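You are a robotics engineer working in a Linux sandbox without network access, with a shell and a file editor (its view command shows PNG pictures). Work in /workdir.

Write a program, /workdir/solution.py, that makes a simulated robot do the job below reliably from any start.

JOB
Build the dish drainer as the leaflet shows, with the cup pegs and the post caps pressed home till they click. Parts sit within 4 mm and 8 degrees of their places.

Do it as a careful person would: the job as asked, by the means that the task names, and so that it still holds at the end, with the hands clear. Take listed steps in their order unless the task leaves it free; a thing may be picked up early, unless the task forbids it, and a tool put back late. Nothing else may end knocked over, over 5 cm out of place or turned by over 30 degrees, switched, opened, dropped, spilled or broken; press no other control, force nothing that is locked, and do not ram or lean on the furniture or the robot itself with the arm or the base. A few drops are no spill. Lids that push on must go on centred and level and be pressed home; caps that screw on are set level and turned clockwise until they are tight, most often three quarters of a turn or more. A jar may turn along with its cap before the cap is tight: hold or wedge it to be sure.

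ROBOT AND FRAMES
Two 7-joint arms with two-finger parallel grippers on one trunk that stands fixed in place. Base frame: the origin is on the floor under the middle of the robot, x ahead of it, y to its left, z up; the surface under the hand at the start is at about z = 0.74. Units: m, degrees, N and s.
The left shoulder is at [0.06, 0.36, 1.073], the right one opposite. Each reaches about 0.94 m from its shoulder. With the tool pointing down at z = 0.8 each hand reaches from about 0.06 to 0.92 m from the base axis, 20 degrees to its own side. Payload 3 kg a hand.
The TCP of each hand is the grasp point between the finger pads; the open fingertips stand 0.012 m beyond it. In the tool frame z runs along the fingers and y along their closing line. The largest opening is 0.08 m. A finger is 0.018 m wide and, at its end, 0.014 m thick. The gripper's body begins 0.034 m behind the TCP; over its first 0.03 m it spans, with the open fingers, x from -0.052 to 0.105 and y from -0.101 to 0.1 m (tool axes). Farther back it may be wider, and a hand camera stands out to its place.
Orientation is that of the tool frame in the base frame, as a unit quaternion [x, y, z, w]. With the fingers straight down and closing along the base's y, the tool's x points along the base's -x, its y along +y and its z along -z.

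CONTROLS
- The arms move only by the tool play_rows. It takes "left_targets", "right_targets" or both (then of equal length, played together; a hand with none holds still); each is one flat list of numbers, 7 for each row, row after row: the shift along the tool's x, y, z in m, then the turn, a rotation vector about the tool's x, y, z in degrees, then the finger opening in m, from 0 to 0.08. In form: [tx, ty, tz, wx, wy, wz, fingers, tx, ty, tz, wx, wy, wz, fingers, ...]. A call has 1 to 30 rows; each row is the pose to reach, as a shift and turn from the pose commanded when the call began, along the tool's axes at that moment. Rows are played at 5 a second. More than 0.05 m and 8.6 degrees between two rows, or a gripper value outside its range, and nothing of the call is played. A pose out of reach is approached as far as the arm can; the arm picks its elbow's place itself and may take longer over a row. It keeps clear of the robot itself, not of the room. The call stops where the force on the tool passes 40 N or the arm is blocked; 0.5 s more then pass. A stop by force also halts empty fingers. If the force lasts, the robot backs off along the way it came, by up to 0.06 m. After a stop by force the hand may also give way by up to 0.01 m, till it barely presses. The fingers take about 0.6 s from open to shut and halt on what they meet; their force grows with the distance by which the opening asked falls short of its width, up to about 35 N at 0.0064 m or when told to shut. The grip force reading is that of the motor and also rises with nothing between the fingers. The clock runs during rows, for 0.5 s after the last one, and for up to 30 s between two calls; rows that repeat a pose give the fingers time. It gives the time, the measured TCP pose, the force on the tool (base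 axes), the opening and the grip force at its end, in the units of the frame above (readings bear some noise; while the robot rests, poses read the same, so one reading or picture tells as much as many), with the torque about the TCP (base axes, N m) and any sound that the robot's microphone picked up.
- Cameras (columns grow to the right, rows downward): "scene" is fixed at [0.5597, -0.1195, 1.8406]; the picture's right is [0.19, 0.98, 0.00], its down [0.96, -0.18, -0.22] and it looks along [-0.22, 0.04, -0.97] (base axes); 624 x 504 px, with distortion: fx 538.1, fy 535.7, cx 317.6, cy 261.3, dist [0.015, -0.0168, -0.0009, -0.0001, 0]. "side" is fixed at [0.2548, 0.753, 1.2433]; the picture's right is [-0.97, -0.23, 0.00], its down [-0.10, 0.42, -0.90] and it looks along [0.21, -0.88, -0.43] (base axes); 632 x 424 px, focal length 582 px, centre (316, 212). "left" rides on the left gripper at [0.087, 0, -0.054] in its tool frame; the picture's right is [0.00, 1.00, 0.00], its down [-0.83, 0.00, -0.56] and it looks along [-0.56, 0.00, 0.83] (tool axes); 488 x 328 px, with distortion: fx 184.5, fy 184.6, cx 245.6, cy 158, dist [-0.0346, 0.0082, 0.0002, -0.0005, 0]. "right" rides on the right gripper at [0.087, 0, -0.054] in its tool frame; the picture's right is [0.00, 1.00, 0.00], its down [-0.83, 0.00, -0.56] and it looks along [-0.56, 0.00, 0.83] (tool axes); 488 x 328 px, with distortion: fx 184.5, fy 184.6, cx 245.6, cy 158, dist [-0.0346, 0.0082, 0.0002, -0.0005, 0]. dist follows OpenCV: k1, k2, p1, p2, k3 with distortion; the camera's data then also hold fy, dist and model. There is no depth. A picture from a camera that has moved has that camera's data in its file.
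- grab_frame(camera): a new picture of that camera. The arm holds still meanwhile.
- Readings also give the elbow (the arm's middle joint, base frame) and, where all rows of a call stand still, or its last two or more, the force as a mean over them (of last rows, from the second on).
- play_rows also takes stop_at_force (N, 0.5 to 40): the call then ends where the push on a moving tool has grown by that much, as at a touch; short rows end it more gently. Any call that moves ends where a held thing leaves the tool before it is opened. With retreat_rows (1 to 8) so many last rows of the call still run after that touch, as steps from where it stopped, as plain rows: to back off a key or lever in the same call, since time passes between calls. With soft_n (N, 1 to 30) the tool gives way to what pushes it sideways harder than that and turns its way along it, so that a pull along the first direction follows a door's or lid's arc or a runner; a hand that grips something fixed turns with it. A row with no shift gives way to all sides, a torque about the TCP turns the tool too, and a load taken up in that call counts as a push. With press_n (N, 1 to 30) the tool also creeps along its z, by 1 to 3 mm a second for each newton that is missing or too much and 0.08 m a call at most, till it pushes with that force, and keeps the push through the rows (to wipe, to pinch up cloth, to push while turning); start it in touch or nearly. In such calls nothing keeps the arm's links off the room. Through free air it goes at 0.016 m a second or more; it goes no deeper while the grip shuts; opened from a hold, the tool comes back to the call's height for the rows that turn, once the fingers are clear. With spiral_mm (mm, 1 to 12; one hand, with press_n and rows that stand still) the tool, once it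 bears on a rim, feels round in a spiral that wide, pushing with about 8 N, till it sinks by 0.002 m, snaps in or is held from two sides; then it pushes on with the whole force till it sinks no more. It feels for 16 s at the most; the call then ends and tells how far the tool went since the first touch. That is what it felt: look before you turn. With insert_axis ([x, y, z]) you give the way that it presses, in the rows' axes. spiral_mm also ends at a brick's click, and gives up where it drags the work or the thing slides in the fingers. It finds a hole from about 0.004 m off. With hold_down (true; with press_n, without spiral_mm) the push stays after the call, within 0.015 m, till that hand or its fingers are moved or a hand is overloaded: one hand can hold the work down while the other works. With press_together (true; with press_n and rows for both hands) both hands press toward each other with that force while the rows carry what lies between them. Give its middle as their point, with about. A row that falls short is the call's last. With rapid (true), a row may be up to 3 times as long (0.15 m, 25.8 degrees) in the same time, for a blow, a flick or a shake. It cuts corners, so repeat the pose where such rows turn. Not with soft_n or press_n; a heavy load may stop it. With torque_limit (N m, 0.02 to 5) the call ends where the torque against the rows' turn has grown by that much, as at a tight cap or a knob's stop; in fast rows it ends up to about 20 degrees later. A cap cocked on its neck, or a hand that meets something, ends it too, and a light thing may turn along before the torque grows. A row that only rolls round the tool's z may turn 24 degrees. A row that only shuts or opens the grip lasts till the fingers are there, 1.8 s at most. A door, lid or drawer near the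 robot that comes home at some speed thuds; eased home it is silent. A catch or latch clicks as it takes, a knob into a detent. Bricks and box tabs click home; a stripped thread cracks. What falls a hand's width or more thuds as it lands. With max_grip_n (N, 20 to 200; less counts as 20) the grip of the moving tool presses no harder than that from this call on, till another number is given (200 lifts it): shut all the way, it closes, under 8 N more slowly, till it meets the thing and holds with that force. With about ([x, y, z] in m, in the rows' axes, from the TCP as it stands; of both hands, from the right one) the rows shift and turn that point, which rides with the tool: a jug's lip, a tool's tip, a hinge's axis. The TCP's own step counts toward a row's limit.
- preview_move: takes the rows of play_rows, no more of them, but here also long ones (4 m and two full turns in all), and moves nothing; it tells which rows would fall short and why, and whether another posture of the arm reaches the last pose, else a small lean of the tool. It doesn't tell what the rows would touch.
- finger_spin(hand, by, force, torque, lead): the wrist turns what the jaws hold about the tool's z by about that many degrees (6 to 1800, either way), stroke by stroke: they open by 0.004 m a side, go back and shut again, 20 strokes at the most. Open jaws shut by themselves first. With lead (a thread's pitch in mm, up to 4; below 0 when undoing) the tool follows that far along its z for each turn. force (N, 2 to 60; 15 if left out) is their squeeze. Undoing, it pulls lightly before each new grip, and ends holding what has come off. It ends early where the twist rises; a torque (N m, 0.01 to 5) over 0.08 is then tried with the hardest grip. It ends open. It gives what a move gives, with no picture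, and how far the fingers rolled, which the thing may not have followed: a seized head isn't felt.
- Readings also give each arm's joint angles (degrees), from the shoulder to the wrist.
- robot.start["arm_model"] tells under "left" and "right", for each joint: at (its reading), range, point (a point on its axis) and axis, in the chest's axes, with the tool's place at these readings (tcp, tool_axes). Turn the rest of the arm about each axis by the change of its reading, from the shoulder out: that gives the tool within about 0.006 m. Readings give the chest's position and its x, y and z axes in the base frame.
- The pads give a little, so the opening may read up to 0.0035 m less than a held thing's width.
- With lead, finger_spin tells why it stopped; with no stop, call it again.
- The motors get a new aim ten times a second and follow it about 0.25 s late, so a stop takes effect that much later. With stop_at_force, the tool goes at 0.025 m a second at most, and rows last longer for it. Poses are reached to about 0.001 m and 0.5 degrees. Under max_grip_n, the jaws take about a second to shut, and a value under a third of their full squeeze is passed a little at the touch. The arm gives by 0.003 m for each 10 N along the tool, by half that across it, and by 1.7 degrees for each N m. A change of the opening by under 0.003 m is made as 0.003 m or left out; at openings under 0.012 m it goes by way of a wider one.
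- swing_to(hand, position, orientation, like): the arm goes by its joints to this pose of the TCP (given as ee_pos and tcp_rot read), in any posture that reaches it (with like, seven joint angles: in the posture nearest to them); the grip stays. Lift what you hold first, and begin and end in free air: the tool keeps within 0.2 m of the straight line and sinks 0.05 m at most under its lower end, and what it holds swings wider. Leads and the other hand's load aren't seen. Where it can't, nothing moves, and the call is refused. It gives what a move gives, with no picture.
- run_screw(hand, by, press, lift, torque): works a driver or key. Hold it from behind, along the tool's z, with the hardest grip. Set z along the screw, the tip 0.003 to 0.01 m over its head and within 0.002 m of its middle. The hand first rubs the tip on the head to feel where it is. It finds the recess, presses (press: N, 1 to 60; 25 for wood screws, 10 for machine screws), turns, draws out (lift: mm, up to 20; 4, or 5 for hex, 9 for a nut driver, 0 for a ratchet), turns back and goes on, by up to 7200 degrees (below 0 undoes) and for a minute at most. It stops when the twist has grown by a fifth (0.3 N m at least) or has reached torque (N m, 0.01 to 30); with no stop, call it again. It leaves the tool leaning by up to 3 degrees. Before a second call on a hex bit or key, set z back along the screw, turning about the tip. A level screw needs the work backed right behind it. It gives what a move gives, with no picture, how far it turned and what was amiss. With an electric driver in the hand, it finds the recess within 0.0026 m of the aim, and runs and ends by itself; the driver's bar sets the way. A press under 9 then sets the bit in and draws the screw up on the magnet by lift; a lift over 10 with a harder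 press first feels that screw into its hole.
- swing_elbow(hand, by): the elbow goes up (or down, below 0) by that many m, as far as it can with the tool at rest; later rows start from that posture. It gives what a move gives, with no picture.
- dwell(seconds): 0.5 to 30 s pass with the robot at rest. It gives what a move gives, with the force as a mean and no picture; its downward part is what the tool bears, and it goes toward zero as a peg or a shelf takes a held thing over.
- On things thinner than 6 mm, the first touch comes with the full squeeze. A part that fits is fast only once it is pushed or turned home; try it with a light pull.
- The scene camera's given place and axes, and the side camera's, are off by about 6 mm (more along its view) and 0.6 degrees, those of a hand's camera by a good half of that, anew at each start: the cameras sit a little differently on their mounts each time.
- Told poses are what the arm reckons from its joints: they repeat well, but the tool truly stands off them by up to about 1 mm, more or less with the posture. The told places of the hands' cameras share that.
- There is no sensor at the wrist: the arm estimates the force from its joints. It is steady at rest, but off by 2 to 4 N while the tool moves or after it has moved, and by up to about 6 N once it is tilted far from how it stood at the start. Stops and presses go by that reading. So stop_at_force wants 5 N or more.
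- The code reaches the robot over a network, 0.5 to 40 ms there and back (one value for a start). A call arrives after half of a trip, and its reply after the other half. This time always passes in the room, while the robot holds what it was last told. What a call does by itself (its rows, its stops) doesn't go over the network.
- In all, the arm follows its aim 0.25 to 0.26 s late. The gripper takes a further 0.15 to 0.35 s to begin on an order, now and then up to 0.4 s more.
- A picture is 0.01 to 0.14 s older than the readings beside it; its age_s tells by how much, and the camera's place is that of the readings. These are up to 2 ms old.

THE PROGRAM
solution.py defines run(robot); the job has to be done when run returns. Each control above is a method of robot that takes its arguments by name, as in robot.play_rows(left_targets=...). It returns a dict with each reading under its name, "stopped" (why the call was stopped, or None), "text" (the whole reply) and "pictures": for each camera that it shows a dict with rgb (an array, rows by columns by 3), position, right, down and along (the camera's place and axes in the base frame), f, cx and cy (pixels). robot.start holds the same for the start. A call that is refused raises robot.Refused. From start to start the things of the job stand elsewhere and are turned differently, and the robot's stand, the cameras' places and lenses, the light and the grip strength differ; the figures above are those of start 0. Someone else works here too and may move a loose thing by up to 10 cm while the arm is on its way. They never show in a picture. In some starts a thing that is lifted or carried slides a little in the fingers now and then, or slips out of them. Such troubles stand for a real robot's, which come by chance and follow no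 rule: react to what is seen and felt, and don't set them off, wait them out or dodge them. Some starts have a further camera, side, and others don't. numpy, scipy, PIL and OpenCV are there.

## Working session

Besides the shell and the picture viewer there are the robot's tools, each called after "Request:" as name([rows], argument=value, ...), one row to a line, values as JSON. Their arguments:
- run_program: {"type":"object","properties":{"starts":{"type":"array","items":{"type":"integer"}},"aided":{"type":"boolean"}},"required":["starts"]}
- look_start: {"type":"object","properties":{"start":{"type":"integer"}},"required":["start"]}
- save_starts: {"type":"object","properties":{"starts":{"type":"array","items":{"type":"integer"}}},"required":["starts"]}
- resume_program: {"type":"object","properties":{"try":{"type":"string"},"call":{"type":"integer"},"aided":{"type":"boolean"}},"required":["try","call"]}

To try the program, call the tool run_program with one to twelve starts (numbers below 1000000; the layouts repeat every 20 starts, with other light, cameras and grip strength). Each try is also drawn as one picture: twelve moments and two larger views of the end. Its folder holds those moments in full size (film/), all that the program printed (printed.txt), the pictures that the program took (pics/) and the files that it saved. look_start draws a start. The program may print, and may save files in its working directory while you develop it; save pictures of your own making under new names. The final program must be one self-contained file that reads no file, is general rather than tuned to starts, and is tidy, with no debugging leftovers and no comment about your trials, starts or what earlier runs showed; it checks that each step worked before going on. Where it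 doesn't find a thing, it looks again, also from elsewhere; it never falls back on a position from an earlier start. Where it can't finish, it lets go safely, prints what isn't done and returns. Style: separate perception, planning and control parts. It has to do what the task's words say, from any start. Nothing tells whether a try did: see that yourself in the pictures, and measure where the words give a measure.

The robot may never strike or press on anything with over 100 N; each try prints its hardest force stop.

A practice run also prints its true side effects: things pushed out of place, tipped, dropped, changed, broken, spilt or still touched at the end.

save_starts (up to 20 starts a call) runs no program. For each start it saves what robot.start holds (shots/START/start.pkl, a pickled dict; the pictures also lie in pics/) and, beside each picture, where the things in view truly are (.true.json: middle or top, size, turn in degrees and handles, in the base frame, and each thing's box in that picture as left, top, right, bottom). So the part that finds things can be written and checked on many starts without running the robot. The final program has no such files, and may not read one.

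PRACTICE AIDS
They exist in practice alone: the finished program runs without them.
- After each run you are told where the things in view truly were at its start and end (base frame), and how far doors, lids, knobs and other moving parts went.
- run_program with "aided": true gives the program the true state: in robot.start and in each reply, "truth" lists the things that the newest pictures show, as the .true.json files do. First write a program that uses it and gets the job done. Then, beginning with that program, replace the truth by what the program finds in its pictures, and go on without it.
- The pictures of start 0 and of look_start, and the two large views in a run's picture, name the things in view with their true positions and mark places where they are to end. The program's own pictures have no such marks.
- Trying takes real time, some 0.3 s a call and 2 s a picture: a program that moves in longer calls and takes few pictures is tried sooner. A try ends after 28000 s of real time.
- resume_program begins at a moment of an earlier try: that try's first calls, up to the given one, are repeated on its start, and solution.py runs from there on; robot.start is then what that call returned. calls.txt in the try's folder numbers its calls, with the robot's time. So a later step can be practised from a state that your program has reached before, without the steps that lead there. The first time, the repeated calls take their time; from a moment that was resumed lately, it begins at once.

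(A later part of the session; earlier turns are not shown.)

View /workdir/pics/a.png

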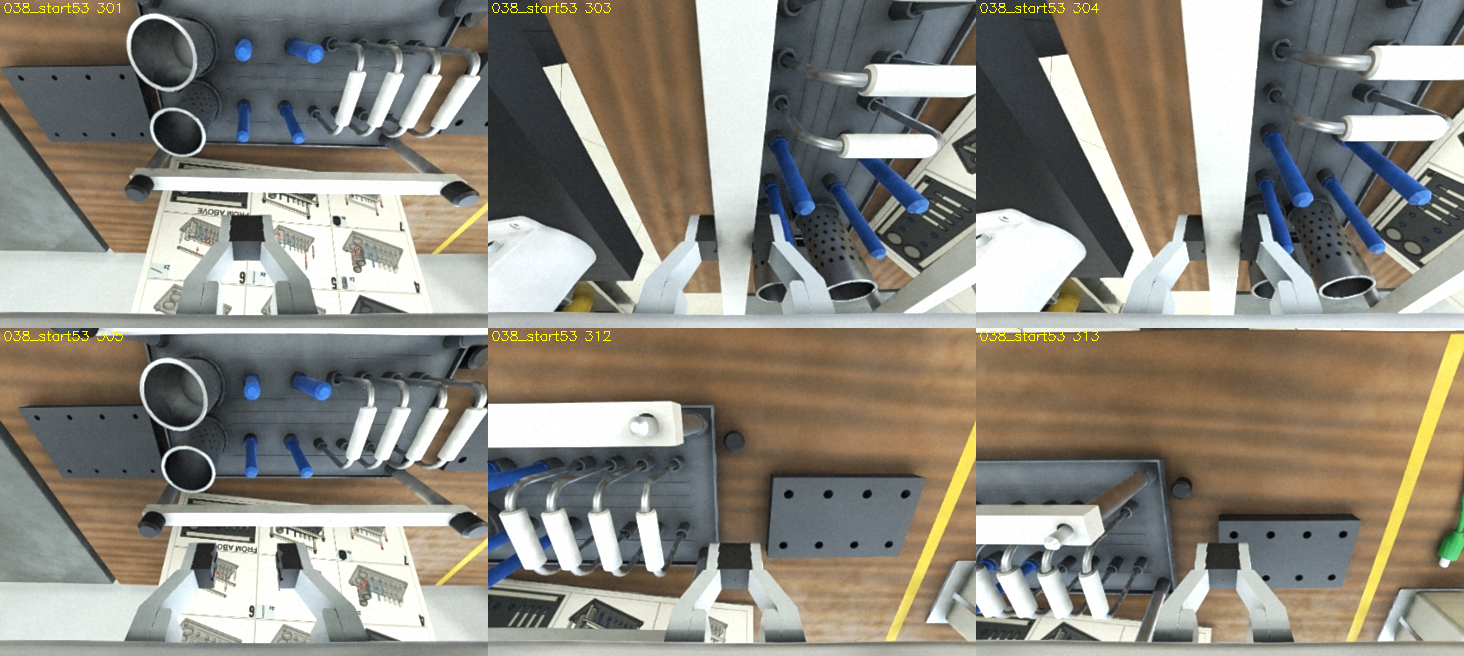

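```bash
cd /workdir/dev; wc -l p*.py; ls; grep -n "slide\|sliding\|rail_grip\|drawing_off\|without\|part_in\|self.home" p*.py
```

```text
    96 p0_head.py
   349 p1_models.py
   404 p2_perception.py
   301 p3_world.py
   632 p4_plan.py
   162 p5_control.py
   646 p6_job.py
    47 p7_debug.py
  2637 total
ba0.py
brief.py
build.py
cal.pkl
e.sh
e1.py
e2.py
e3.py
e4.py
ev.py
exp.py
explib.py
f0.pkl
f1.pkl
f10.pkl
f11.pkl
f14.pkl
f15.pkl
f16.pkl
f17.pkl
f18.pkl
f19.pkl
f4.pkl
f5.pkl
f6.pkl
f7.pkl
f8.pkl
f9.pkl
lib.py
lint.py
log.txt
mont.py
o1.txt
o2.txt
old
old10
old2
old3
old4
old5
old6
old7
old8
old9
ov0.py
p0_head.py
p1_models.py
p2_perception.py
p3_world.py
p4_plan.py
p5_control.py
p6_job.py
p7_debug.py
s0.pkl
s1.pkl
s10.pkl
s11.pkl
s12.pkl
s13.pkl
s14.pkl
s15.pkl
s16.pkl
s17.pkl
s18.pkl
s19.pkl
s2.pkl
s20.pkl
s21.pkl
s22.pkl
s23.pkl
s24.pkl
s25.pkl
s26.pkl
s27.pkl
s28.pkl
s29.pkl
s3.pkl
s30.pkl
s4.pkl
s5.pkl
s6.pkl
s7.pkl
s8.pkl
s9.pkl
slips.py
sub.py
sv.py
t1.py
t10.py
t11.py
t12.py
t13.py
t14.py
t15.py
t16.py
t16b.py
t17.py
t18.py
t19.py
t2.py
t20.py
t21.py
t22.py
t23.py
t24.py
t25.py
t26.py
t27.py
t28.py
t29.py
t3.py
t30.py
t31.py
t32.py
t33.py
t34.py
t35.py
t36.py
t37.py
t38.py
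t39.py
t4.py
t40.py
t41.py
t5.py
t6.py
t7.py
t8.py
t9.py
vis0.py
w0.pkl
w1.pkl
w2.pkl
w3.pkl
w4.pkl
w5.pkl
w6.pkl
w7.pkl
w8.pkl
w9.pkl
x0.npy
x1.py
x2.py
xp.py
p1_models.py:247:#   swing, slide: how far the hand's camera can follow it, should it swing or slide down between the pads
p1_models.py:250:Handling = namedtuple("Handling", "height width yaw swing slide entry margin")
p1_models.py:286:#   turns, tilts, slide, spins, rise: how the spine may differ from the mark that was found
p1_models.py:287:Sign = namedtuple("Sign", "model mark core spine turns tilts slide spins rise",
p2_perception.py:233:    slides = spaced(least, most, 0.0015) if most else [0]
p2_perception.py:234:    variants = [about(handling.height, pose(z=-slide, roll=swing)) for slide in slides for swing in swings]
p2_perception.py:321:    for model, angles, slide, rise in ((sign.core, (sign.turns, sign.tilts, [0]), sign.slide, sign.rise),
p2_perception.py:325:        shifts = lattice(spaced(-slide, slide, 0.002), (-0.5, 0, 0.5), spaced(-rise, rise, 0.0025)) * (1, rise, 1)
p3_world.py:115:    def part_in(self, seat):
p3_world.py:120:        return [Thing(BASE, self.base)] + self.racks + [self.part_in(seat) for seat in self.built] + loose
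p3_world.py:134:    def without(self, seats):
p3_world.py:145:        return self.without(free).changed(come=[self.part_in(seat) for seat in free])
p4_plan.py:495:def slides(world, part, way, tops, barred):
p4_plan.py:496:    """The part as it slides ever farther along a free way, each time with the best stroke for that."""
p4_plan.py:518:    ways = [list(slides(world, part, pose(yaw=spine + turn)[:3, 0], tops, barred)) for turn in range(0, 360, 45)]
p4_plan.py:528:def plan_sliding(world, place, barred):
p4_plan.py:529:    """The grasp on a fitted rail by which the whole drainer can slide to a place; None if it cannot."""
p4_plan.py:535:    rails = [world.part_in(seat) for seat in world.built if seat[0] is RAIL]
p4_plan.py:536:    plans = [plan_move(world.without([rail.seat]), [rail], rail.pose, barred) for rail in rails]
p4_plan.py:537:    plans = [plan for plan in plans if plan and strain(plan.side, rail_grip(place, plan)) < HARD]
p4_plan.py:541:def rail_grip(base, plan):
p4_plan.py:546:def plan_drawing_off(world, part, choices, barred):
p4_plan.py:547:    """The shortest slide of the drainer that lays open a part beside it: the grasp for it, and its end."""
p4_plan.py:552:        if (world.base[:3, 3] - part.middle) @ way > 0 and (plan := plan_sliding(world, place, barred)):
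p6_job.py:18:        self.home = None
p6_job.py:331:        elif handling.swing or handling.slide:
p6_job.py:332:            found = fit_held(view, shape, held, -0.003, handling.slide)
p6_job.py:510:    def slide_drainer(self, plan, place):
p6_job.py:515:        arm.opening, start = plan.take.opening, rail_grip(world.base, plan)
p6_job.py:520:        arm.move(at_height(rail_grip(place, plan), arm.aim[2, 3]), step=0.004, stop_at_force=20)
p6_job.py:528:    def slide_back(self):
p6_job.py:530:        if apart(self.world.base, self.home) < 0.006:
p6_job.py:531:            self.home = None
p6_job.py:532:        elif plan := plan_sliding(self.world, self.home, self.barred):
p6_job.py:533:            self.slide_drainer(plan, self.home)
p6_job.py:549:        if grasp is None and (slide := plan_drawing_off(world, part, choices, self.barred)):
p6_job.py:550:            self.home = world.base if self.home is None else self.home
p6_job.py:551:            self.slide_drainer(*slide)
p6_job.py:598:        """Bring both hands clear, and empty; a hand without a load goes first."""
p6_job.py:627:                elif self.home is not None:
p6_job.py:628:                    self.slide_back()
```

```bash
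cd /workdir/dev; cat p6_job.py
```

```text
# ---------------------------------------------------------------------------
# The job
# ---------------------------------------------------------------------------

MOST_STEPS = 90

# Where a hand's camera looks at the base from: ahead of its middle, toward the arm's side, up, and the yaw.
CALIBRATION_VIEWS = ((-0.045, -0.07, 0.23, 55), (-0.06, 0.03, 0.17, 0), (-0.07, -0.03, 0.23, 0), (0, 0.09, 0.23, -90))


class Job:
    def __init__(self, robot):
        self.robot, self.world = robot, None
        self.arms = {side: Arm(robot, side) for side in SIDES}
        self.barred, self.missed = [], []
        self.home = None

    # -- getting about

    def park(self, arm):
        """Bring a hand out of the way; a level one first goes forward, round its own shoulder."""
        goal, sign = parking(arm.side), SIDES[arm.side]
        if apart(arm.tool, goal) < 0.02 and not arm.twisted:
            return
        if tilt(arm.aim @ DOWN) > 70:
            self.hover(arm, shifted(arm.aim, 0.08, 0.1 * sign))
            self.travel(arm, aimed(0.5, 0.4 * sign, 1.08, -60 * sign))
        if not self.travel(arm, goal) or arm.twisted:
            arm.move(at_height(arm.aim, max(arm.aim[2, 3], goal[2, 3])))
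            arm.swing_to_parking()
        arm.raise_elbow()

    def travel(self, arm, goal):
        """Go to the goal over all things; False if the arm was stopped, or fell short twice."""
        for direct in (False, True):
            if arm.move(*plan_way(self.world, arm.side, arm.aim, goal, arm.load, direct)) or arm.stopped:
                return not arm.stopped
            arm.raise_elbow()
        return False

    def hover(self, arm, goal):
        """Travel to the goal, or to as far over it as the things under it ask."""
        return self.travel(arm, over_all(self.world, goal, arm.load))

    def take_over(self, side):
        """The arm of this side, with the other one out of its way."""
        for arm in self.arms.values():
            if arm.side != side or arm.twisted:
                self.park(arm)
        self.arms[side].raise_elbow()
        return self.arms[side]

    def view_from(self, arm, *place):
        return self.view_at(arm, over_all(self.world, viewpoint(arm.side, *place)))

    def view_at(self, arm, tool):
        goal = within_reach(arm.side, tool)
        if not self.travel(arm, goal) and apart(arm.tool, goal) > 0.05:
            self.park(arm)
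            self.travel(arm, goal)
        return arm.look()

    def scene_view(self):
        for arm in self.arms.values():
            self.park(arm)
        reply = self.robot.grab_frame(camera="scene")
        keep(reply, "scene", None)  # DEBUG
        return View(reply["pictures"]["scene"], links=[link for arm in self.arms.values() for link in arm.links()])

    # -- finding things

    def locate_base(self, scene):
        """The base's rough pose, from the scene camera or else from the hands."""
        base = find_base(scene)
        for side, y in (("right", -0.15), ("left", 0.05), ("right", -0.4), ("left", 0.3)):
            if base is None:
                base = find_base(self.view_from(self.take_over(side), 0.48, y, 0.41, 0, 20))
        if base is None:
            raise Trouble("the drainer's base was not found")
        return at_height(upright(base), TABLE)

    def calibrate(self, arm, base):
        """Find the camera's seat from views of the base; gives these views and the base's pose."""
        sign = SIDES[arm.side]
        for shift in (0, 0.02, -0.02):
            x, y = base[0, 3], base[1, 3] + shift
            views = [self.view_from(arm, x - 0.05, y + 0.03 * sign, 0.40, 0, 25)]
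            found = find_base(views[0])
            if found is not None:
                base = at_height(upright(found), TABLE)
            x, y = base[0, 3], base[1, 3] + shift
            views += [self.view_from(arm, x + dx, y + dy * sign, height, yaw * sign)
                      for dx, dy, height, yaw in CALIBRATION_VIEWS]
            result = calibrate(views, base)
            if result:
                arm.mount = result[0]
                note('calibrated', arm.side, difference(np.eye(4), result[0]), result[1])  # DEBUG
                return views, result[1]
        raise Trouble(f"the {arm.side} hand's camera could not be calibrated")

    def side_views(self, arm, base, places):
        x, y = base[:2, 3]
        return [self.view_from(arm, x + dx, y + dy * SIDES[arm.side], 0.41, 0, pitch) for dx, dy, pitch in places]

    def survey(self):
        for arm in self.arms.values():
            arm.opening = 0.0
            arm.move(at_height(arm.aim, 1.08))
        scene = self.scene_view()
        base, views = self.locate_base(scene), []
        for side in SIDES:
            arm = self.take_over(side)
            close, seen = self.calibrate(arm, base)
            for view in views:
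                view.align(base, seen)
            base = seen
            views += close + self.side_views(arm, base, ((-0.04, 0.30, 25), (0.06, 0.47, 5)))
        seen = find_base(scene)
        if seen is not None and apart(seen, base) < 0.03:
            scene.align(upright(seen), base)
            views.append(scene)
        self.world = World(base)
        self.world.survey(views)
        self.complete_survey(views)
        dump('world', self.world)  # DEBUG
        if _CFG.get('only'): raise SystemExit  # DEBUG

    def complete_survey(self, views):
        """Look again for what is missed: closely at whatever resembles it, and from further places."""
        world = self.world
        for support, places in ((0.72, ()), (0.68, ((-0.12, 0.18, 25), (0.1, 0.28, 15))),
                                (0.62, ((-0.1, 0.5, 25), (0, 0.1, 10)))):
            if not world.missing():
                return
            for side in SIDES if places else ():
                views += self.side_views(self.take_over(side), world.base, places)
            for shape in world.missing():
                for guess in world.candidates(views, shape)[:5] if shape.mark else ():
                    if shape in world.missing() and not guess.overlaps(world.things()):
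                        note('CLOSER', shape.name, guess.pose, round(guess.support, 2))  # DEBUG
                        world.admit(world.standing(self.look_closely(guess), guess, 0.012), support)
            world.survey(views)

    def look_round(self, point, height, spread):
        """Views of a point from several sides, by the arm that is nearer to it."""
        arm = self.take_over(min(SIDES, key=lambda side: np.linalg.norm((point - shoulder(side))[:2])))
        arm.opening = 0.0
        return [self.view_at(arm, tool) for tool in plan_views(self.world, arm.side, point, height, spread)]

    def look_closely(self, part):
        height, spread = (0.26, 0.12) if part.shape is RAIL else (0.16, 0.06)
        return self.look_round(part.middle, part.middle[2] - TABLE + height, spread)

    def examine(self, part):
        """The part as close views show it, or None if they show none."""
        views = self.look_closely(part)
        if self.world.on_base(pose(*part.middle), 0.03):
            self.track_base(views, 0.015, part.solids)
        self.world.refresh(views, part.middle)
        strays = self.world.find_stray(views, part.shape, part.middle, 0.05, 0.006)
        return strays[0] if strays else None

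    def sweep(self, shape, point, height, step, area):
        """The parts that show round a point, and then in zones all over the table."""
        world = self.world
        zones = table_grid(step, TABLE, area).reshape(-1, 3)
        for zone in [point, *sorted(zones[world.on_table(zones)], key=lambda zone: np.linalg.norm(zone - point))]:
            note('HUNT', shape.name, zone)  # DEBUG
            dump('d%03d' % _N[0], world)  # DEBUG
            views = self.look_round(zone, height, 0.4 * step)
            world.refresh(views, zone)
            yield from filter(None, map(self.examine, world.find_stray(views, shape, zone, 0.8 * step, 0.02)[:3]))

    def hunt(self, shape, point):
        """Search for a part, and if need be again from nearer; a doubtful find counts if there is no other."""
        for height, step, area in ((0.33, 0.3, (0.42, 0.5, -0.52, 0.5)), (0.25, 0.22, (0.37, 0.6, -0.6, 0.52))):
            finds = []
            for part in self.sweep(shape, point, height, step, area):
                finds.append(part)
                if part.support > 0.65:
                    break
            if finds:
                part = max(finds, key=lambda find: find.support)
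                note('FOUND', shape.name, part.middle, round(tilt(part.pose)), debug_truth(part))  # DEBUG
                self.world.take_in(part)
                return
            if _CFG.get('most'): break  # DEBUG
        raise Stuck(f"no further {shape.name} was found that the hands can get at")

    def track_base(self, views, radius, carried=()):
        """Refine the base's pose on these views; False if they don't show it where it was."""
        world = self.world
        guess, solids = at_height(world.base, TABLE + 0.0005), world.solids() + list(carried)
        found = max((fit(views, BASE, guess, freed(BASE), solids, search) for search in {0, radius}),
                    key=lambda each: each.support)
        note(' base', found)  # DEBUG
        if found.support > 0.55 and found.count > 100:
            world.base = found.pose
        return found.support > 0.55

    def refind_base(self, arm):
        x, y = self.world.base[:2, 3]
        for dx, dy in ((-0.05, 0), (-0.1, 0.1), (-0.1, -0.1)):
            view = self.view_from(arm, x + dx, y + dy, 0.40, 0, 25)
            if self.track_base([view], 0.008):
                return
            base = find_base(view, 0.4)
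            if base is not None:
                self.world.base = upright(base)
                if self.track_base([view], 0.008):
                    return
        raise Trouble("the drainer's base is lost")

    # -- taking

    def measure(self, arm, plan, giver):
        """Look at the part from two heights, and end just over it; gives its pose as the hand faces it."""
        part, shape = plan.part, plan.part.shape
        racked = shape in IN_RACK
        model, solids = shape.sunk(0.015) if racked else part.model, self.world.solids(part)
        spread, variants = freed(shape) + (0, 0, 0, 2, 0.3, 0) * np.array(racked), leanings(shape)
        place = upright(part.pose) @ pose(yaw=plan.take.turn)
        if giver:
            pads = inverse(place) @ giver.tool
            spread = freed(shape) + (0, 0, 0.002, 3, 3, 0)
            variants = [pads @ pose(pitch=swing) @ inverse(pads) for swing in spaced(-12, 12, 2)]
        top = place[2, 3] + shape.height
        over = at_height(place @ plan.grip, max(top + 0.15, TABLE + 0.21))
        views = []
        if shape is RAIL or giver:
            aside = place[:3, 1] if shape is RAIL else over[:3, 1]
            self.travel(arm, within_reach(arm.side, shifted(over, *(0.11 * aside))))
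            views.append(arm.look())
        if not self.travel(arm, over):
            self.bar(arm, place @ plan.grip)
        views.insert(0, arm.look())
        first = fit(views, model, place, spread, solids, 0.025 if shape is RAIL else 0.012, variants)
        note(' high', first, difference(upright(first.pose), first.pose)[3:5])  # DEBUG
        if first.support < 0.5:
            self.lose(part)
        if not arm.creep(at_height(gripping(first.pose, plan.grip), top + 0.035)):
            self.bar(arm, place @ plan.grip)
        low = arm.look()
        second = fit([low], model, first.pose, None, solids, 0.003)
        both = fit([low] + views, model, first.pose, spread, solids)
        note(' low', second, both, difference(upright(both.pose), both.pose)[3:5])  # DEBUG
        if min(second.support, both.support) < 0.45:
            self.lose(part)
        part.pose = both.pose @ pose(yaw=-plan.take.turn)
        return both.pose

    def bar(self, arm, tool):
        self.barred.append((arm.side, tool))
        raise Trouble("the hand did not get to its place")

    def lose(self, part):
        if part not in self.world.loose:
            raise Trouble(f"a {part.shape.name} could not be handed over")
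        self.world.loose.remove(part)
        raise Missed(part.shape, part.middle)

    def take(self, arm, plan, giver=None):
        """Grip a standing part and draw it clear of its place, or of the giver's fingers."""
        part, shape = plan.part, plan.part.shape
        arm.opening = plan.take.opening
        place = self.measure(arm, plan, giver)
        goal = gripping(place, plan.grip)
        arm.move(at_height(goal, arm.aim[2, 3]))
        if not arm.close_in(goal, 0.004):
            self.bar(arm, goal)
        if not arm.grip(HANDLING[shape].width):
            self.lose(part)
        if giver:
            giver.release(giver.width + 0.016)
            giver.move(giver.aim @ pose(z=-0.06), step=0.01)
        else:
            self.world.loose.remove(part)
        view = arm.look()
        arm.load = Thing(shape, settled(inverse(view.tool) @ place, plan.grip))
        arm.origin = arm.aim if shape in IN_RACK and not giver else None
        debug_arm_drop(arm, plan.part, giver)  # DEBUG
        debug_hold(view, shape, arm.load.pose, 'grip')  # DEBUG
        arm.lift(0.03, step=0.015)

    def refit(self, part, views):
        found = fit_fallen(views, part.model, part.pose, self.world.screens(part))
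        note(' lying', found, (found.pose - part.pose)[:3, 3] * 1e3, debug_truth(Thing(part.shape, found.pose)))  # DEBUG
        if found.support < 0.4 and found.count > 40:
            self.lose(part)
        part.pose = found.pose
        part.rest_on_table()

    def pick_up(self, arm, grasp):
        """Grip a part that lies anyhow, and lift it clear; should that fail, another grasp is tried next."""
        part, views = grasp.part, []

        def ready(rise=0.0, aside=0.0):
            return shifted(part.pose @ grasp.grip @ pose(0, aside, -0.03), z=rise)

        arm.opening = grasp.opening
        self.barred.append((arm.side, part.pose @ grasp.grip))
        for aside in (0.04, -0.04):
            self.hover(arm, ready(0.1, aside))
            views.append(arm.look())
        self.refit(part, views)
        if not (self.hover(arm, ready(0.1)) and arm.creep(ready())):
            raise Trouble("the hand did not get to its place")
        self.refit(part, [arm.look()] + views)
        goal = part.pose @ grasp.grip
        arm.move(ready(), step=0.005)
        if not (arm.close_in(goal, 0.0025) and arm.grip(grasp.width, 0.007 if part.shape is CAP else 0.003)):
            arm.move(ready(), step=0.005)
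            self.lose(part)
        self.world.loose.remove(part)
        arm.load = Thing(part.shape, inverse(arm.tool) @ skewing(arm.tool, grasp.skew) @ part.pose)
        arm.look()  # DEBUG
        if not arm.move(shifted(arm.aim, z=0.05), step=0.005, stop_at_force=12):
            arm.move(goal, step=0.005, stop_at_force=7)
< truncated lines 321-335 >
...eld @ pose(z=handling.height), found.pose @ pose(z=handling.height)) * [1e3, 1e3, 1e3, 1, 1, 1], round(found.support, 2))  # DEBUG
        return found.pose if found.support > 0.45 else held

    # -- putting

    def line_up(self, arm, plan, index):
        """Bring the held part to just over its place; gives the tool's pose that would seat it."""
        shape, world = plan.part.shape, self.world
        entry, held, views = HANDLING[shape].entry, arm.load.pose, []

        def goal(rise):
            return shifted(world.slot(shape, index) @ pose(yaw=plan.put.turn) @ inverse(held), z=rise)

        if not self.hover(arm, goal(entry + 0.04)):
            self.bar(arm, goal(0))
        for radius in (0.008, 0):
            views.insert(0, arm.look())
            held = self.check_hold(arm, views[0])
            if shape is not RAIL and not self.track_base(views, radius, Thing(shape, arm.tool @ held).solids):
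                self.refind_base(arm)
                return None
            arm.creep(goal(entry + 0.02) if radius else at_height(goal(0), arm.aim[2, 3]))
        return goal(0)

    def seat(self, arm, plan, index, feel):
        """Try once to bring the held part home."""
        shape = plan.part.shape
        handling, clicks = HANDLING[shape], arm.clicks
        seated = self.line_up(arm, plan, index)
        if seated is None:
            return False
        home = seated[2, 3]
        arm.push(home - 0.012, 10 if handling.margin else 20)
        if feel and arm.tool[2, 3] > home + handling.entry / 2:
            arm.feel_round()
            arm.push(home - 0.012, 10 if handling.margin else 20)
        note(' seated', round((arm.tool[2, 3] - home) * 1e3, 1), arm.clicks - clicks, (arm.tool[:2, 3] - seated[:2, 3]) * 1e3)  # DEBUG
        if handling.margin is None:
            if arm.clicks == clicks and arm.tool[2, 3] < home + handling.entry / 2:
                if apart(arm.tool, seated) < 0.003:
                    arm.push(home - 0.02, 33)
                if arm.clicks == clicks and arm.tool[2, 3] < home + 0.001:
                    arm.origin = None
                    raise Trouble(f"a {shape.name} has turned in the fingers")
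            return arm.clicks > clicks
        view = arm.look()
        error = difference(self.world.slot(shape, index) @ pose(yaw=plan.put.turn),
                           view.tool @ self.check_hold(arm, view))
        note(' error', error * [1e3, 1e3, 1e3, 1, 1, 1])  # DEBUG
        return error[2] < handling.margin and np.linalg.norm(error[:2]) < 0.005

    def put(self, arm, plan, index):
        shape = plan.part.shape
        for attempt in range(4):
            if self.seat(arm, plan, index, attempt > 0):
                arm.release(plan.put.opening)
                arm.lift(shape.height - HANDLING[shape].height + 0.04)
                self.inspect(arm, shape, index)
                self.barred.clear()
                return
            arm.lift(0.04, step=0.01)
        raise Trouble(f"a {shape.name} does not go home")

    def inspect(self, arm, shape, index):
        """Measure how the fitted part sits, against the base in the same pictures."""
        world, solids = self.world, self.world.solids()
        views = [arm.look()]
        arm.lift(0.09)
        views.append(arm.look())
        if shape is not RAIL:
            self.track_base(views, 0)
        slot = world.slot(shape, index)
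        model = shape.sunk(0.019) if shape in IN_RACK else shape
        found = fit(views, model, slot, SEATED, solids, 0.002, leanings(shape), 0.01)
        error = difference(slot @ pose(z=shape.height / 2), found.pose @ pose(z=shape.height / 2))  # DEBUG
        note(' check', found, error * [1e3, 1e3, 1e3, 1, 1, 1])  # DEBUG
        if HANDLING[shape].margin and not (found.support > 0.45 and sits_at(shape, found.pose, slot)):
            raise Missed(shape, slot[:3, 3])
        world.fitted(shape, index, found.pose)

    def set_down(self, arm, goal, opening, into_holes):
        """Lower the load till it rests, let go and rise clear of it."""
        height, rest = arm.load.shape.height, goal[2, 3]
        there = self.hover(arm, shifted(goal, z=0.05)) and arm.creep(shifted(goal, z=0.03))
        if there:
            arm.push(rest - 0.002, 6)
            if into_holes and arm.tool[2, 3] > rest + 0.006:
                arm.feel_round()
                arm.push(rest - 0.002, 6)
        if not there or arm.tool[2, 3] > rest + (0.006 if into_holes else 0.03):
            arm.origin = None
            self.bar(arm, goal)
        arm.release(opening)
        arm.look()  # DEBUG
        arm.lift(height + 0.03, step=0.015)

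    def lay_down(self, arm):
        """Let go of the load in its rack or else at a free place, where it is to be looked for again."""
        load, goal = arm.load, arm.origin
        if goal is None:
            goal = plan_laying_down(self.world, arm.side, load, arm.width, self.barred)
        if goal is None:
            raise Trouble(f"there is no room to lay a {load.shape.name} down")
        note('LAY', load.shape.name, goal, tool_angles(arm.side, goal), round(tilt(goal @ load.pose)))  # DEBUG
        self.set_down(arm, goal, arm.width + 0.016, goal is arm.origin)
        self.missed.append((load.shape, carry(goal, load.middle)))

    # -- the steps

    def set_aside(self, plan, place):
        note('ASIDE', plan.part.shape.name, 0, plan.side, plan.part.pose, place, plan.take, plan.put)  # DEBUG
        arm, part = self.take_over(plan.side), plan.part
        if part.seat in self.world.built:
            del self.world.built[part.seat]
            self.world.loose.append(part)
        self.take(arm, plan)
        goal = place @ pose(yaw=plan.put.turn) @ inverse(arm.load.pose)
        self.set_down(arm, goal, plan.put.opening, part.shape in IN_RACK)
        self.world.loose.append(Thing(part.shape, place))

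    def check_base(self, arm):
        x, y = self.world.base[:2, 3]
        if not self.track_base([self.view_from(arm, x - 0.05, y + dy, 0.27) for dy in (-0.06, 0.06)], 0.008):
            self.refind_base(arm)

    def install(self, plan, index):
        note('INSTALL', plan.part.shape.name, index, plan.side, round(plan.cost, 1), plan.part.pose, 'lean', round(tool_angles('left', plan.grip)[1]), plan.take, plan.put)  # DEBUG
        arm = self.take_over(plan.side)
        if plan.part.shape is RAIL:
            self.check_base(arm)
        self.take(arm, plan)
        self.put(arm, plan, index)

    def hand_over(self, giver, index):
        """Hold the load upright for the other hand, which takes it from above and fits it."""
        world, shape, taker = self.world, giver.load.shape, self.arms[OTHER[giver.side]]
        goal = offer(giver.side, inverse(giver.load.pose))
        self.hover(giver, aimed(0.38, 0.08 * SIDES[giver.side], goal[2, 3], tool_angles(giver.side, goal)[0]))
        giver.raise_elbow()
        if not self.hover(giver, goal):
            raise Trouble(f"a {shape.name} could not be handed over")
        note('OFFER', giver.side, np.round(giver.joints))  # DEBUG
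        world.hands = [Thing(hand_shape(giver.width, 0.008), giver.tool)]
        part = Thing(shape, giver.tool @ giver.load.pose)
        plan = plan_move(world, [part], world.slot(shape, index), self.barred, [taker.side])
        if plan is None:
            raise Trouble(f"a {shape.name} could not be handed over")
        note('INSTALL', shape.name, index, plan.side, round(plan.cost, 1), plan.part.pose, 'lean', round(tool_angles('left', plan.grip)[1]), plan.take, plan.put)  # DEBUG
        if shape is RAIL:
            self.check_base(taker)
        self.take(taker, plan, giver)
        world.hands = []
        taker.lift(0.05)
        self.park(giver)
        self.put(taker, plan, index)

    def nudge(self, part, stroke):
        """Shift a part with the shut fingertips; it is then looked for again."""
        note('NUDGE', part.shape.name, stroke.side, stroke.start, tool_angles(stroke.side, stroke.start), stroke.shift * 100, stroke.on_top)  # DEBUG
        arm, start = self.take_over(stroke.side), stroke.start
        arm.opening = 0.0
        self.barred.append((arm.side, start))
        if self.hover(arm, shifted(start, z=0.08)) and arm.creep(shifted(start, z=0.02)):
            arm.push(start[2, 3] - 0.005 * stroke.on_top, 6)
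            arm.look()  # DEBUG
            down, end = arm.tool[2, 3] < start[2, 3] + 0.004, shifted(arm.aim, *stroke.shift)
            if down and stroke.on_top:
                arm.bear_down([arm.aim] * 4 + path(arm.side, [arm.aim, end], 0.01) + [end], 7)
            elif down:
                arm.move(end, step=0.005, stop_at_force=10)
            arm.look()  # DEBUG
            arm.lift(0.04, step=0.01)
        self.world.loose.remove(part)
        raise Missed(part.shape, part.middle + stroke.shift / 2)

    def slide_drainer(self, plan, place):
        """Slide the whole drainer over the table by one of its rails."""
        note('SLIDE', plan.side, plan.part.seat[1], self.world.base, place)  # DEBUG
        world, arm = self.world, self.take_over(plan.side)
        self.check_base(arm)
        arm.opening, start = plan.take.opening, rail_grip(world.base, plan)
        there = self.hover(arm, shifted(start, z=0.08)) and arm.creep(shifted(start, z=0.03))
        if not (there and arm.close_in(start, 0.004) and arm.grip(HANDLING[RAIL].width)):
            self.bar(arm, start)
        arm.look()  # DEBUG
        arm.move(at_height(rail_grip(place, plan), arm.aim[2, 3]), step=0.004, stop_at_force=20)
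        arm.look()  # DEBUG
        world.base = at_height(upright(arm.tool @ inverse(start) @ world.base), TABLE)
        note('   slid', world.base, arm.force)  # DEBUG
        arm.release(plan.take.opening)
        arm.lift(0.05, step=0.015)
        self.check_base(arm)

    def slide_back(self):
        """Bring the drainer back to where it stood before it was drawn off a part."""
        if apart(self.world.base, self.home) < 0.006:
            self.home = None
        elif plan := plan_sliding(self.world, self.home, self.barred):
            self.slide_drainer(plan, self.home)
        else:
            raise Stuck("the drainer cannot be slid back to its place")

    def retrieve(self, part, index):
        """Get at a part that lies badly, and fit it if its place is given; or clear the way for that.

        The drainer is shifted, or built parts are taken out of the way, only if nothing else helps.
        """
        world = self.world
        target = None if index is None else world.slot(part.shape, index)
        choices = grasps(part, takers_for(world, part, target, self.barred))
        grasp, move = plan_unblocking(world, part, choices, self.barred)
        lies_flat = part.fallen or part.shape in (RAIL, CAP)
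        if grasp is None and lies_flat and (stroke := plan_nudge(world, part, choices, self.barred)):
            self.nudge(part, stroke)
        if grasp is None and (slide := plan_drawing_off(world, part, choices, self.barred)):
            self.home = world.base if self.home is None else self.home
            self.slide_drainer(*slide)
            self.lose(part)
        if grasp is None:
            grasp, move = plan_unblocking(world.loosened(), part, choices, self.barred)
        if grasp is None and self.barred:
            self.barred.clear()
            return
        if grasp is None:
            part.hopeless = True
            note('HOPELESS', part.shape.name, part.middle)  # DEBUG
            if _CFG.get('most'): raise Stuck('hopeless')  # DEBUG
            raise Missed(part.shape, part.middle)
        note('RESCUE', part.shape.name, index, grasp.side, round(grasp.cost, 1), grasp.handed, 'skew', grasp.skew, [b.shape.name for b in grasp.blockers], grasp.grip[:3, 3] * 1e3, tool_angles(grasp.side, part.pose @ grasp.grip), grasp.opening)  # DEBUG
        if move:
            part.trapped = True
            self.set_aside(*move)
            return
        arm = self.take_over(grasp.side)
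        self.pick_up(arm, grasp)
        if grasp.handed:
            self.hand_over(arm, index)
        else:
            self.lay_down(arm)

    def step(self, shape):
        """Do the next thing toward fitting a part of this shape."""
        world = self.world
        index = world.open_slots(shape)[0]
        margin = 0.03 if shape is CAP else 0.0
        parts = [part for part in world.parts(shape) if world.on_base(part.pose, margin)] or world.parts(shape)
        target = world.slot(shape, index)
        if self.missed:
            self.hunt(*self.missed.pop())
        elif strays := world.strays(shape):
            self.retrieve(strays[0], index if strays[0].shape is shape else None)
        elif not parts:
            self.hunt(shape, world.base[:3, 3])
        elif move := plan_clearing(world):
            self.set_aside(*move)
        elif plan := plan_move(world, parts, target, self.barred):
            self.install(plan, index)
        elif move := plan_relay(world, parts[0], target):
            self.set_aside(*move)
        else:
            self.retrieve(parts[0], index)

    def withdraw(self):
        """Bring both hands clear, and empty; a hand without a load goes first."""
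        for arm in sorted(self.arms.values(), key=lambda arm: (arm.load is not None, tilt(arm.aim @ DOWN))):
            for _ in range(4):
                try:
                    if arm.load:
                        self.lay_down(arm)
                    self.park(arm)
                    break
                except Trouble as trouble:
                    self.record(trouble)
            if self.world:
                self.world.hands = []

    def record(self, trouble):
        note('TROUBLE', trouble)  # DEBUG
        if isinstance(trouble, Missed):
            self.missed.append((trouble.shape, trouble.point))

    def undone(self):
        """How many parts of each shape are still to be fitted, in the leaflet's order."""
        counts = {shape: len(self.world.open_slots(shape) if self.world else ON_BASE[shape]) for shape in ORDER}
        return {shape: count for shape, count in counts.items() if count}

    def build(self):
        self.survey()
        for _ in range(MOST_STEPS):
            try:
                if self.undone():
                    self.step(next(iter(self.undone())))
                elif self.home is not None:
                    self.slide_back()
                else:
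                    return
            except Trouble as trouble:
                self.record(trouble)
                self.withdraw()
        raise Stuck("too many steps went wrong")


def run(robot):
    job = Job(robot)
    try:
        job.build()
    except SystemExit: return  # DEBUG
    except (Trouble, Stuck) as reason:
        print(f"Gave up: {reason}.")
        for shape, count in job.undone().items():
            print(f"Not fitted: {count} x {shape.name}.")
    job.withdraw()
```

```bash
cd /workdir/dev; for f in p0_head p1_models p2_perception p3_world p4_plan p5_control p6_job; do echo "== $f"; diff old10/$f.py $f.py | head -150; done
```

```text
== p0_head
== p1_models
== p2_perception
214,215c214,215
<     def place(trial):
<         return guess @ about(pivot, twist(trial))
---
>     def place(vector):
>         return guess @ about(pivot, twist(vector))
217,218c217,218
<     def residuals(trial):
<         return np.concatenate([((view.project(carry(place(trial), points)) - found) * normals).sum(1)
---
>     def residuals(vector):
>         return np.concatenate([((view.project(carry(place(vector), points)) - found) * normals).sum(1)
354,355c354,355
<         def residuals(trial):
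<             mount, place = twist(trial[:6]), base @ twist(trial[6:12])
---
>         def residuals(vector):
>             mount, place = twist(vector[:6]), base @ twist(vector[6:12])
358c358
<                 for (view, points, normals, found), slack in zip(matches, trial[12:].reshape(-1, 3))])
---
>                 for (view, points, normals, found), slack in zip(matches, vector[12:].reshape(-1, 3))])
== p3_world
114a115,117
>     def part_in(self, seat):
>         return Thing(seat[0], self.base @ self.built[seat], seat=seat)
> 
116d118
<         fitted = [Thing(shape, self.base @ place) for (shape, _), place in self.built.items()]
118c120
<         return [Thing(BASE, self.base)] + self.racks + fitted + loose
---
>         return [Thing(BASE, self.base)] + self.racks + [self.part_in(seat) for seat in self.built] + loose
131a134,139
>     def without(self, seats):
>         """The world as it would be with these built parts gone."""
>         scene = copy.copy(self)
>         scene.built = {seat: place for seat, place in self.built.items() if seat not in seats}
>         return scene
> 
137,139c145
<         scene = self.changed(come=[Thing(seat[0], self.base @ self.built[seat], seat=seat) for seat in free])
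<         scene.built = {seat: place for seat, place in self.built.items() if seat not in free}
<         return scene
---
>         return self.without(free).changed(come=[self.part_in(seat) for seat in free])
== p4_plan
504,507c504,510
<         strokes = strokes or sorted(ways_to_stroke(part, way), key=lambda each: each.cost + strain(each.side, each.start))
<         while is_barred(*strokes[0][1:3], barred) or not is_clear(stroke := strokes[0]._replace(shift=strokes[0].shift + shift), tops):
<             if not (strokes := strokes[1:]):
<                 return
---
>         if strokes is None:
>             strokes = [each for each in ways_to_stroke(part, way) if not is_barred(each.side, each.start, barred)]
>             strokes.sort(key=lambda each: each.cost + strain(each.side, each.start))
>         while strokes and not is_clear(stroke := strokes[0]._replace(shift=strokes[0].shift + shift), tops):
>             strokes.pop(0)
>         if not strokes:
>             return
521a525,555
>     return None
> 
> 
> def plan_sliding(world, place, barred):
>     """The grasp on a fitted rail by which the whole drainer can slide to a place; None if it cannot."""
>     others = np.concatenate([world.leaflet, world.clutter] + [thing.tops for thing in world.racks + world.loose])
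>     step = difference(world.base, place)
>     rooms = [gap(BASE.box, world.base @ twist(share * step), others) for share in spaced(0, 1, 0.25)]
>     if min(rooms) < np.clip(rooms[0] - 0.001, -0.003, 0.004) or not world.on_table(carry(place, BASE.points)).all():
>         return None
>     rails = [world.part_in(seat) for seat in world.built if seat[0] is RAIL]
>     plans = [plan_move(world.without([rail.seat]), [rail], rail.pose, barred) for rail in rails]
>     plans = [plan for plan in plans if plan and strain(plan.side, rail_grip(place, plan)) < HARD]
>     return min(plans, key=lambda plan: plan.cost, default=None)
> 
> 
> def rail_grip(base, plan):
>     """The tool's pose on the fitted rail of this plan."""
>     return base @ ON_BASE[RAIL][plan.part.seat[1]] @ pose(yaw=plan.take.turn) @ plan.grip
> 
> 
> def plan_drawing_off(world, part, choices, barred):
>     """The shortest slide of the drainer that lays open a part beside it: the grasp for it, and its end."""
>     scene, slots = copy.copy(world), world.open_slots(part.shape)
>     for distance, turn in itertools.product((0.025, 0.04, 0.07, 0.1), range(0, 360, 45)):
>         way = (world.base @ pose(yaw=turn))[:3, 0]
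>         place, scene.base = (shifted(world.base, *way * length) for length in (distance, distance - 0.004))
>         if (world.base[:3, 3] - part.middle) @ way > 0 and (plan := plan_sliding(world, place, barred)):
>             fits = all(takers_for(scene, part, scene.slot(part.shape, index), ()) for index in slots)
>             if fits and (plan_unblocking(scene, part, choices, ())[0] or plan_nudge(scene, part, choices, (), 1)):
>                 return plan, place
== p5_control
150c150
<     def grip(self, width):
---
>     def grip(self, width, tolerance=0.003):
155c155
<         holds = abs(self.width + 0.001 - width) < 0.003
---
>         holds = abs(self.width + 0.001 - width) < tolerance
== p6_job
8a9,11
> # Where a hand's camera looks at the base from: ahead of its middle, toward the arm's side, up, and the yaw.
> CALIBRATION_VIEWS = ((-0.045, -0.07, 0.23, 55), (-0.06, 0.03, 0.17, 0), (-0.07, -0.03, 0.23, 0), (0, 0.09, 0.23, -90))
> 
14a18
>         self.home = None
90,91c94,95
<             views += [self.view_from(arm, x + dx, y + dy * sign, height, yaw * sign) for dx, dy, height, yaw in
<                       ((-0.045, -0.07, 0.23, 55), (-0.06, 0.03, 0.17, 0), (-0.07, -0.03, 0.23, 0), (0, 0.09, 0.23, -90))]
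---
>             views += [self.view_from(arm, x + dx, y + dy * sign, height, yaw * sign)
>                       for dx, dy, height, yaw in CALIBRATION_VIEWS]
191,192c195,197
<         guess = at_height(world.base, TABLE + 0.0005)
<         found = fit(views, BASE, guess, freed(BASE), world.solids() + list(carried), radius)
---
>         guess, solids = at_height(world.base, TABLE + 0.0005), world.solids() + list(carried)
>         found = max((fit(views, BASE, guess, freed(BASE), solids, search) for search in {0, radius}),
>                     key=lambda each: each.support)
201a207,208
>             if self.track_base([view], 0.008):
>                 return
306c313
<         if not (arm.close_in(goal, 0.0025) and arm.grip(grasp.width)):
---
>         if not (arm.close_in(goal, 0.0025) and arm.grip(grasp.width, 0.007 if part.shape is CAP else 0.003)):
502a510,536
>     def slide_drainer(self, plan, place):
>         """Slide the whole drainer over the table by one of its rails."""
>         note('SLIDE', plan.side, plan.part.seat[1], self.world.base, place)  # DEBUG
>         world, arm = self.world, self.take_over(plan.side)
>         self.check_base(arm)
>         arm.opening, start = plan.take.opening, rail_grip(world.base, plan)
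>         there = self.hover(arm, shifted(start, z=0.08)) and arm.creep(shifted(start, z=0.03))
>         if not (there and arm.close_in(start, 0.004) and arm.grip(HANDLING[RAIL].width)):
>             self.bar(arm, start)
>         arm.look()  # DEBUG
>         arm.move(at_height(rail_grip(place, plan), arm.aim[2, 3]), step=0.004, stop_at_force=20)
>         arm.look()  # DEBUG
>         world.base = at_height(upright(arm.tool @ inverse(start) @ world.base), TABLE)
>         note('   slid', world.base, arm.force)  # DEBUG
>         arm.release(plan.take.opening)
>         arm.lift(0.05, step=0.015)
>         self.check_base(arm)
> 
>     def slide_back(self):
>         """Bring the drainer back to where it stood before it was drawn off a part."""
>         if apart(self.world.base, self.home) < 0.006:
>             self.home = None
>         elif plan := plan_sliding(self.world, self.home, self.barred):
>             self.slide_drainer(plan, self.home)
>         else:
>             raise Stuck("the drainer cannot be slid back to its place")
> 
506c540
<         Built parts are taken out of the way only if nothing else helps.
---
>         The drainer is shifted, or built parts are taken out of the way, only if nothing else helps.
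514a549,552
>         if grasp is None and (slide := plan_drawing_off(world, part, choices, self.barred)):
>             self.home = world.base if self.home is None else self.home
>             self.slide_drainer(*slide)
>             self.lose(part)
541c579,580
<         parts = [part for part in world.parts(shape) if world.on_base(part.pose)] or world.parts(shape)
---
>         margin = 0.03 if shape is CAP else 0.0
>         parts = [part for part in world.parts(shape) if world.on_base(part.pose, margin)] or world.parts(shape)
585,586d623
<             if not self.undone():
<                 return
588c625,630
<                 self.step(next(iter(self.undone())))
---
>                 if self.undone():
>                     self.step(next(iter(self.undone())))
>                 elif self.home is not None:
>                     self.slide_back()
>                 else:
>                     return
602c644,645
<         print("Not fitted:", ", ".join(f"{count} x {shape.name}" for shape, count in job.undone().items()))
---
>         for shape, count in job.undone().items():
>             print(f"Not fitted: {count} x {shape.name}.")
```

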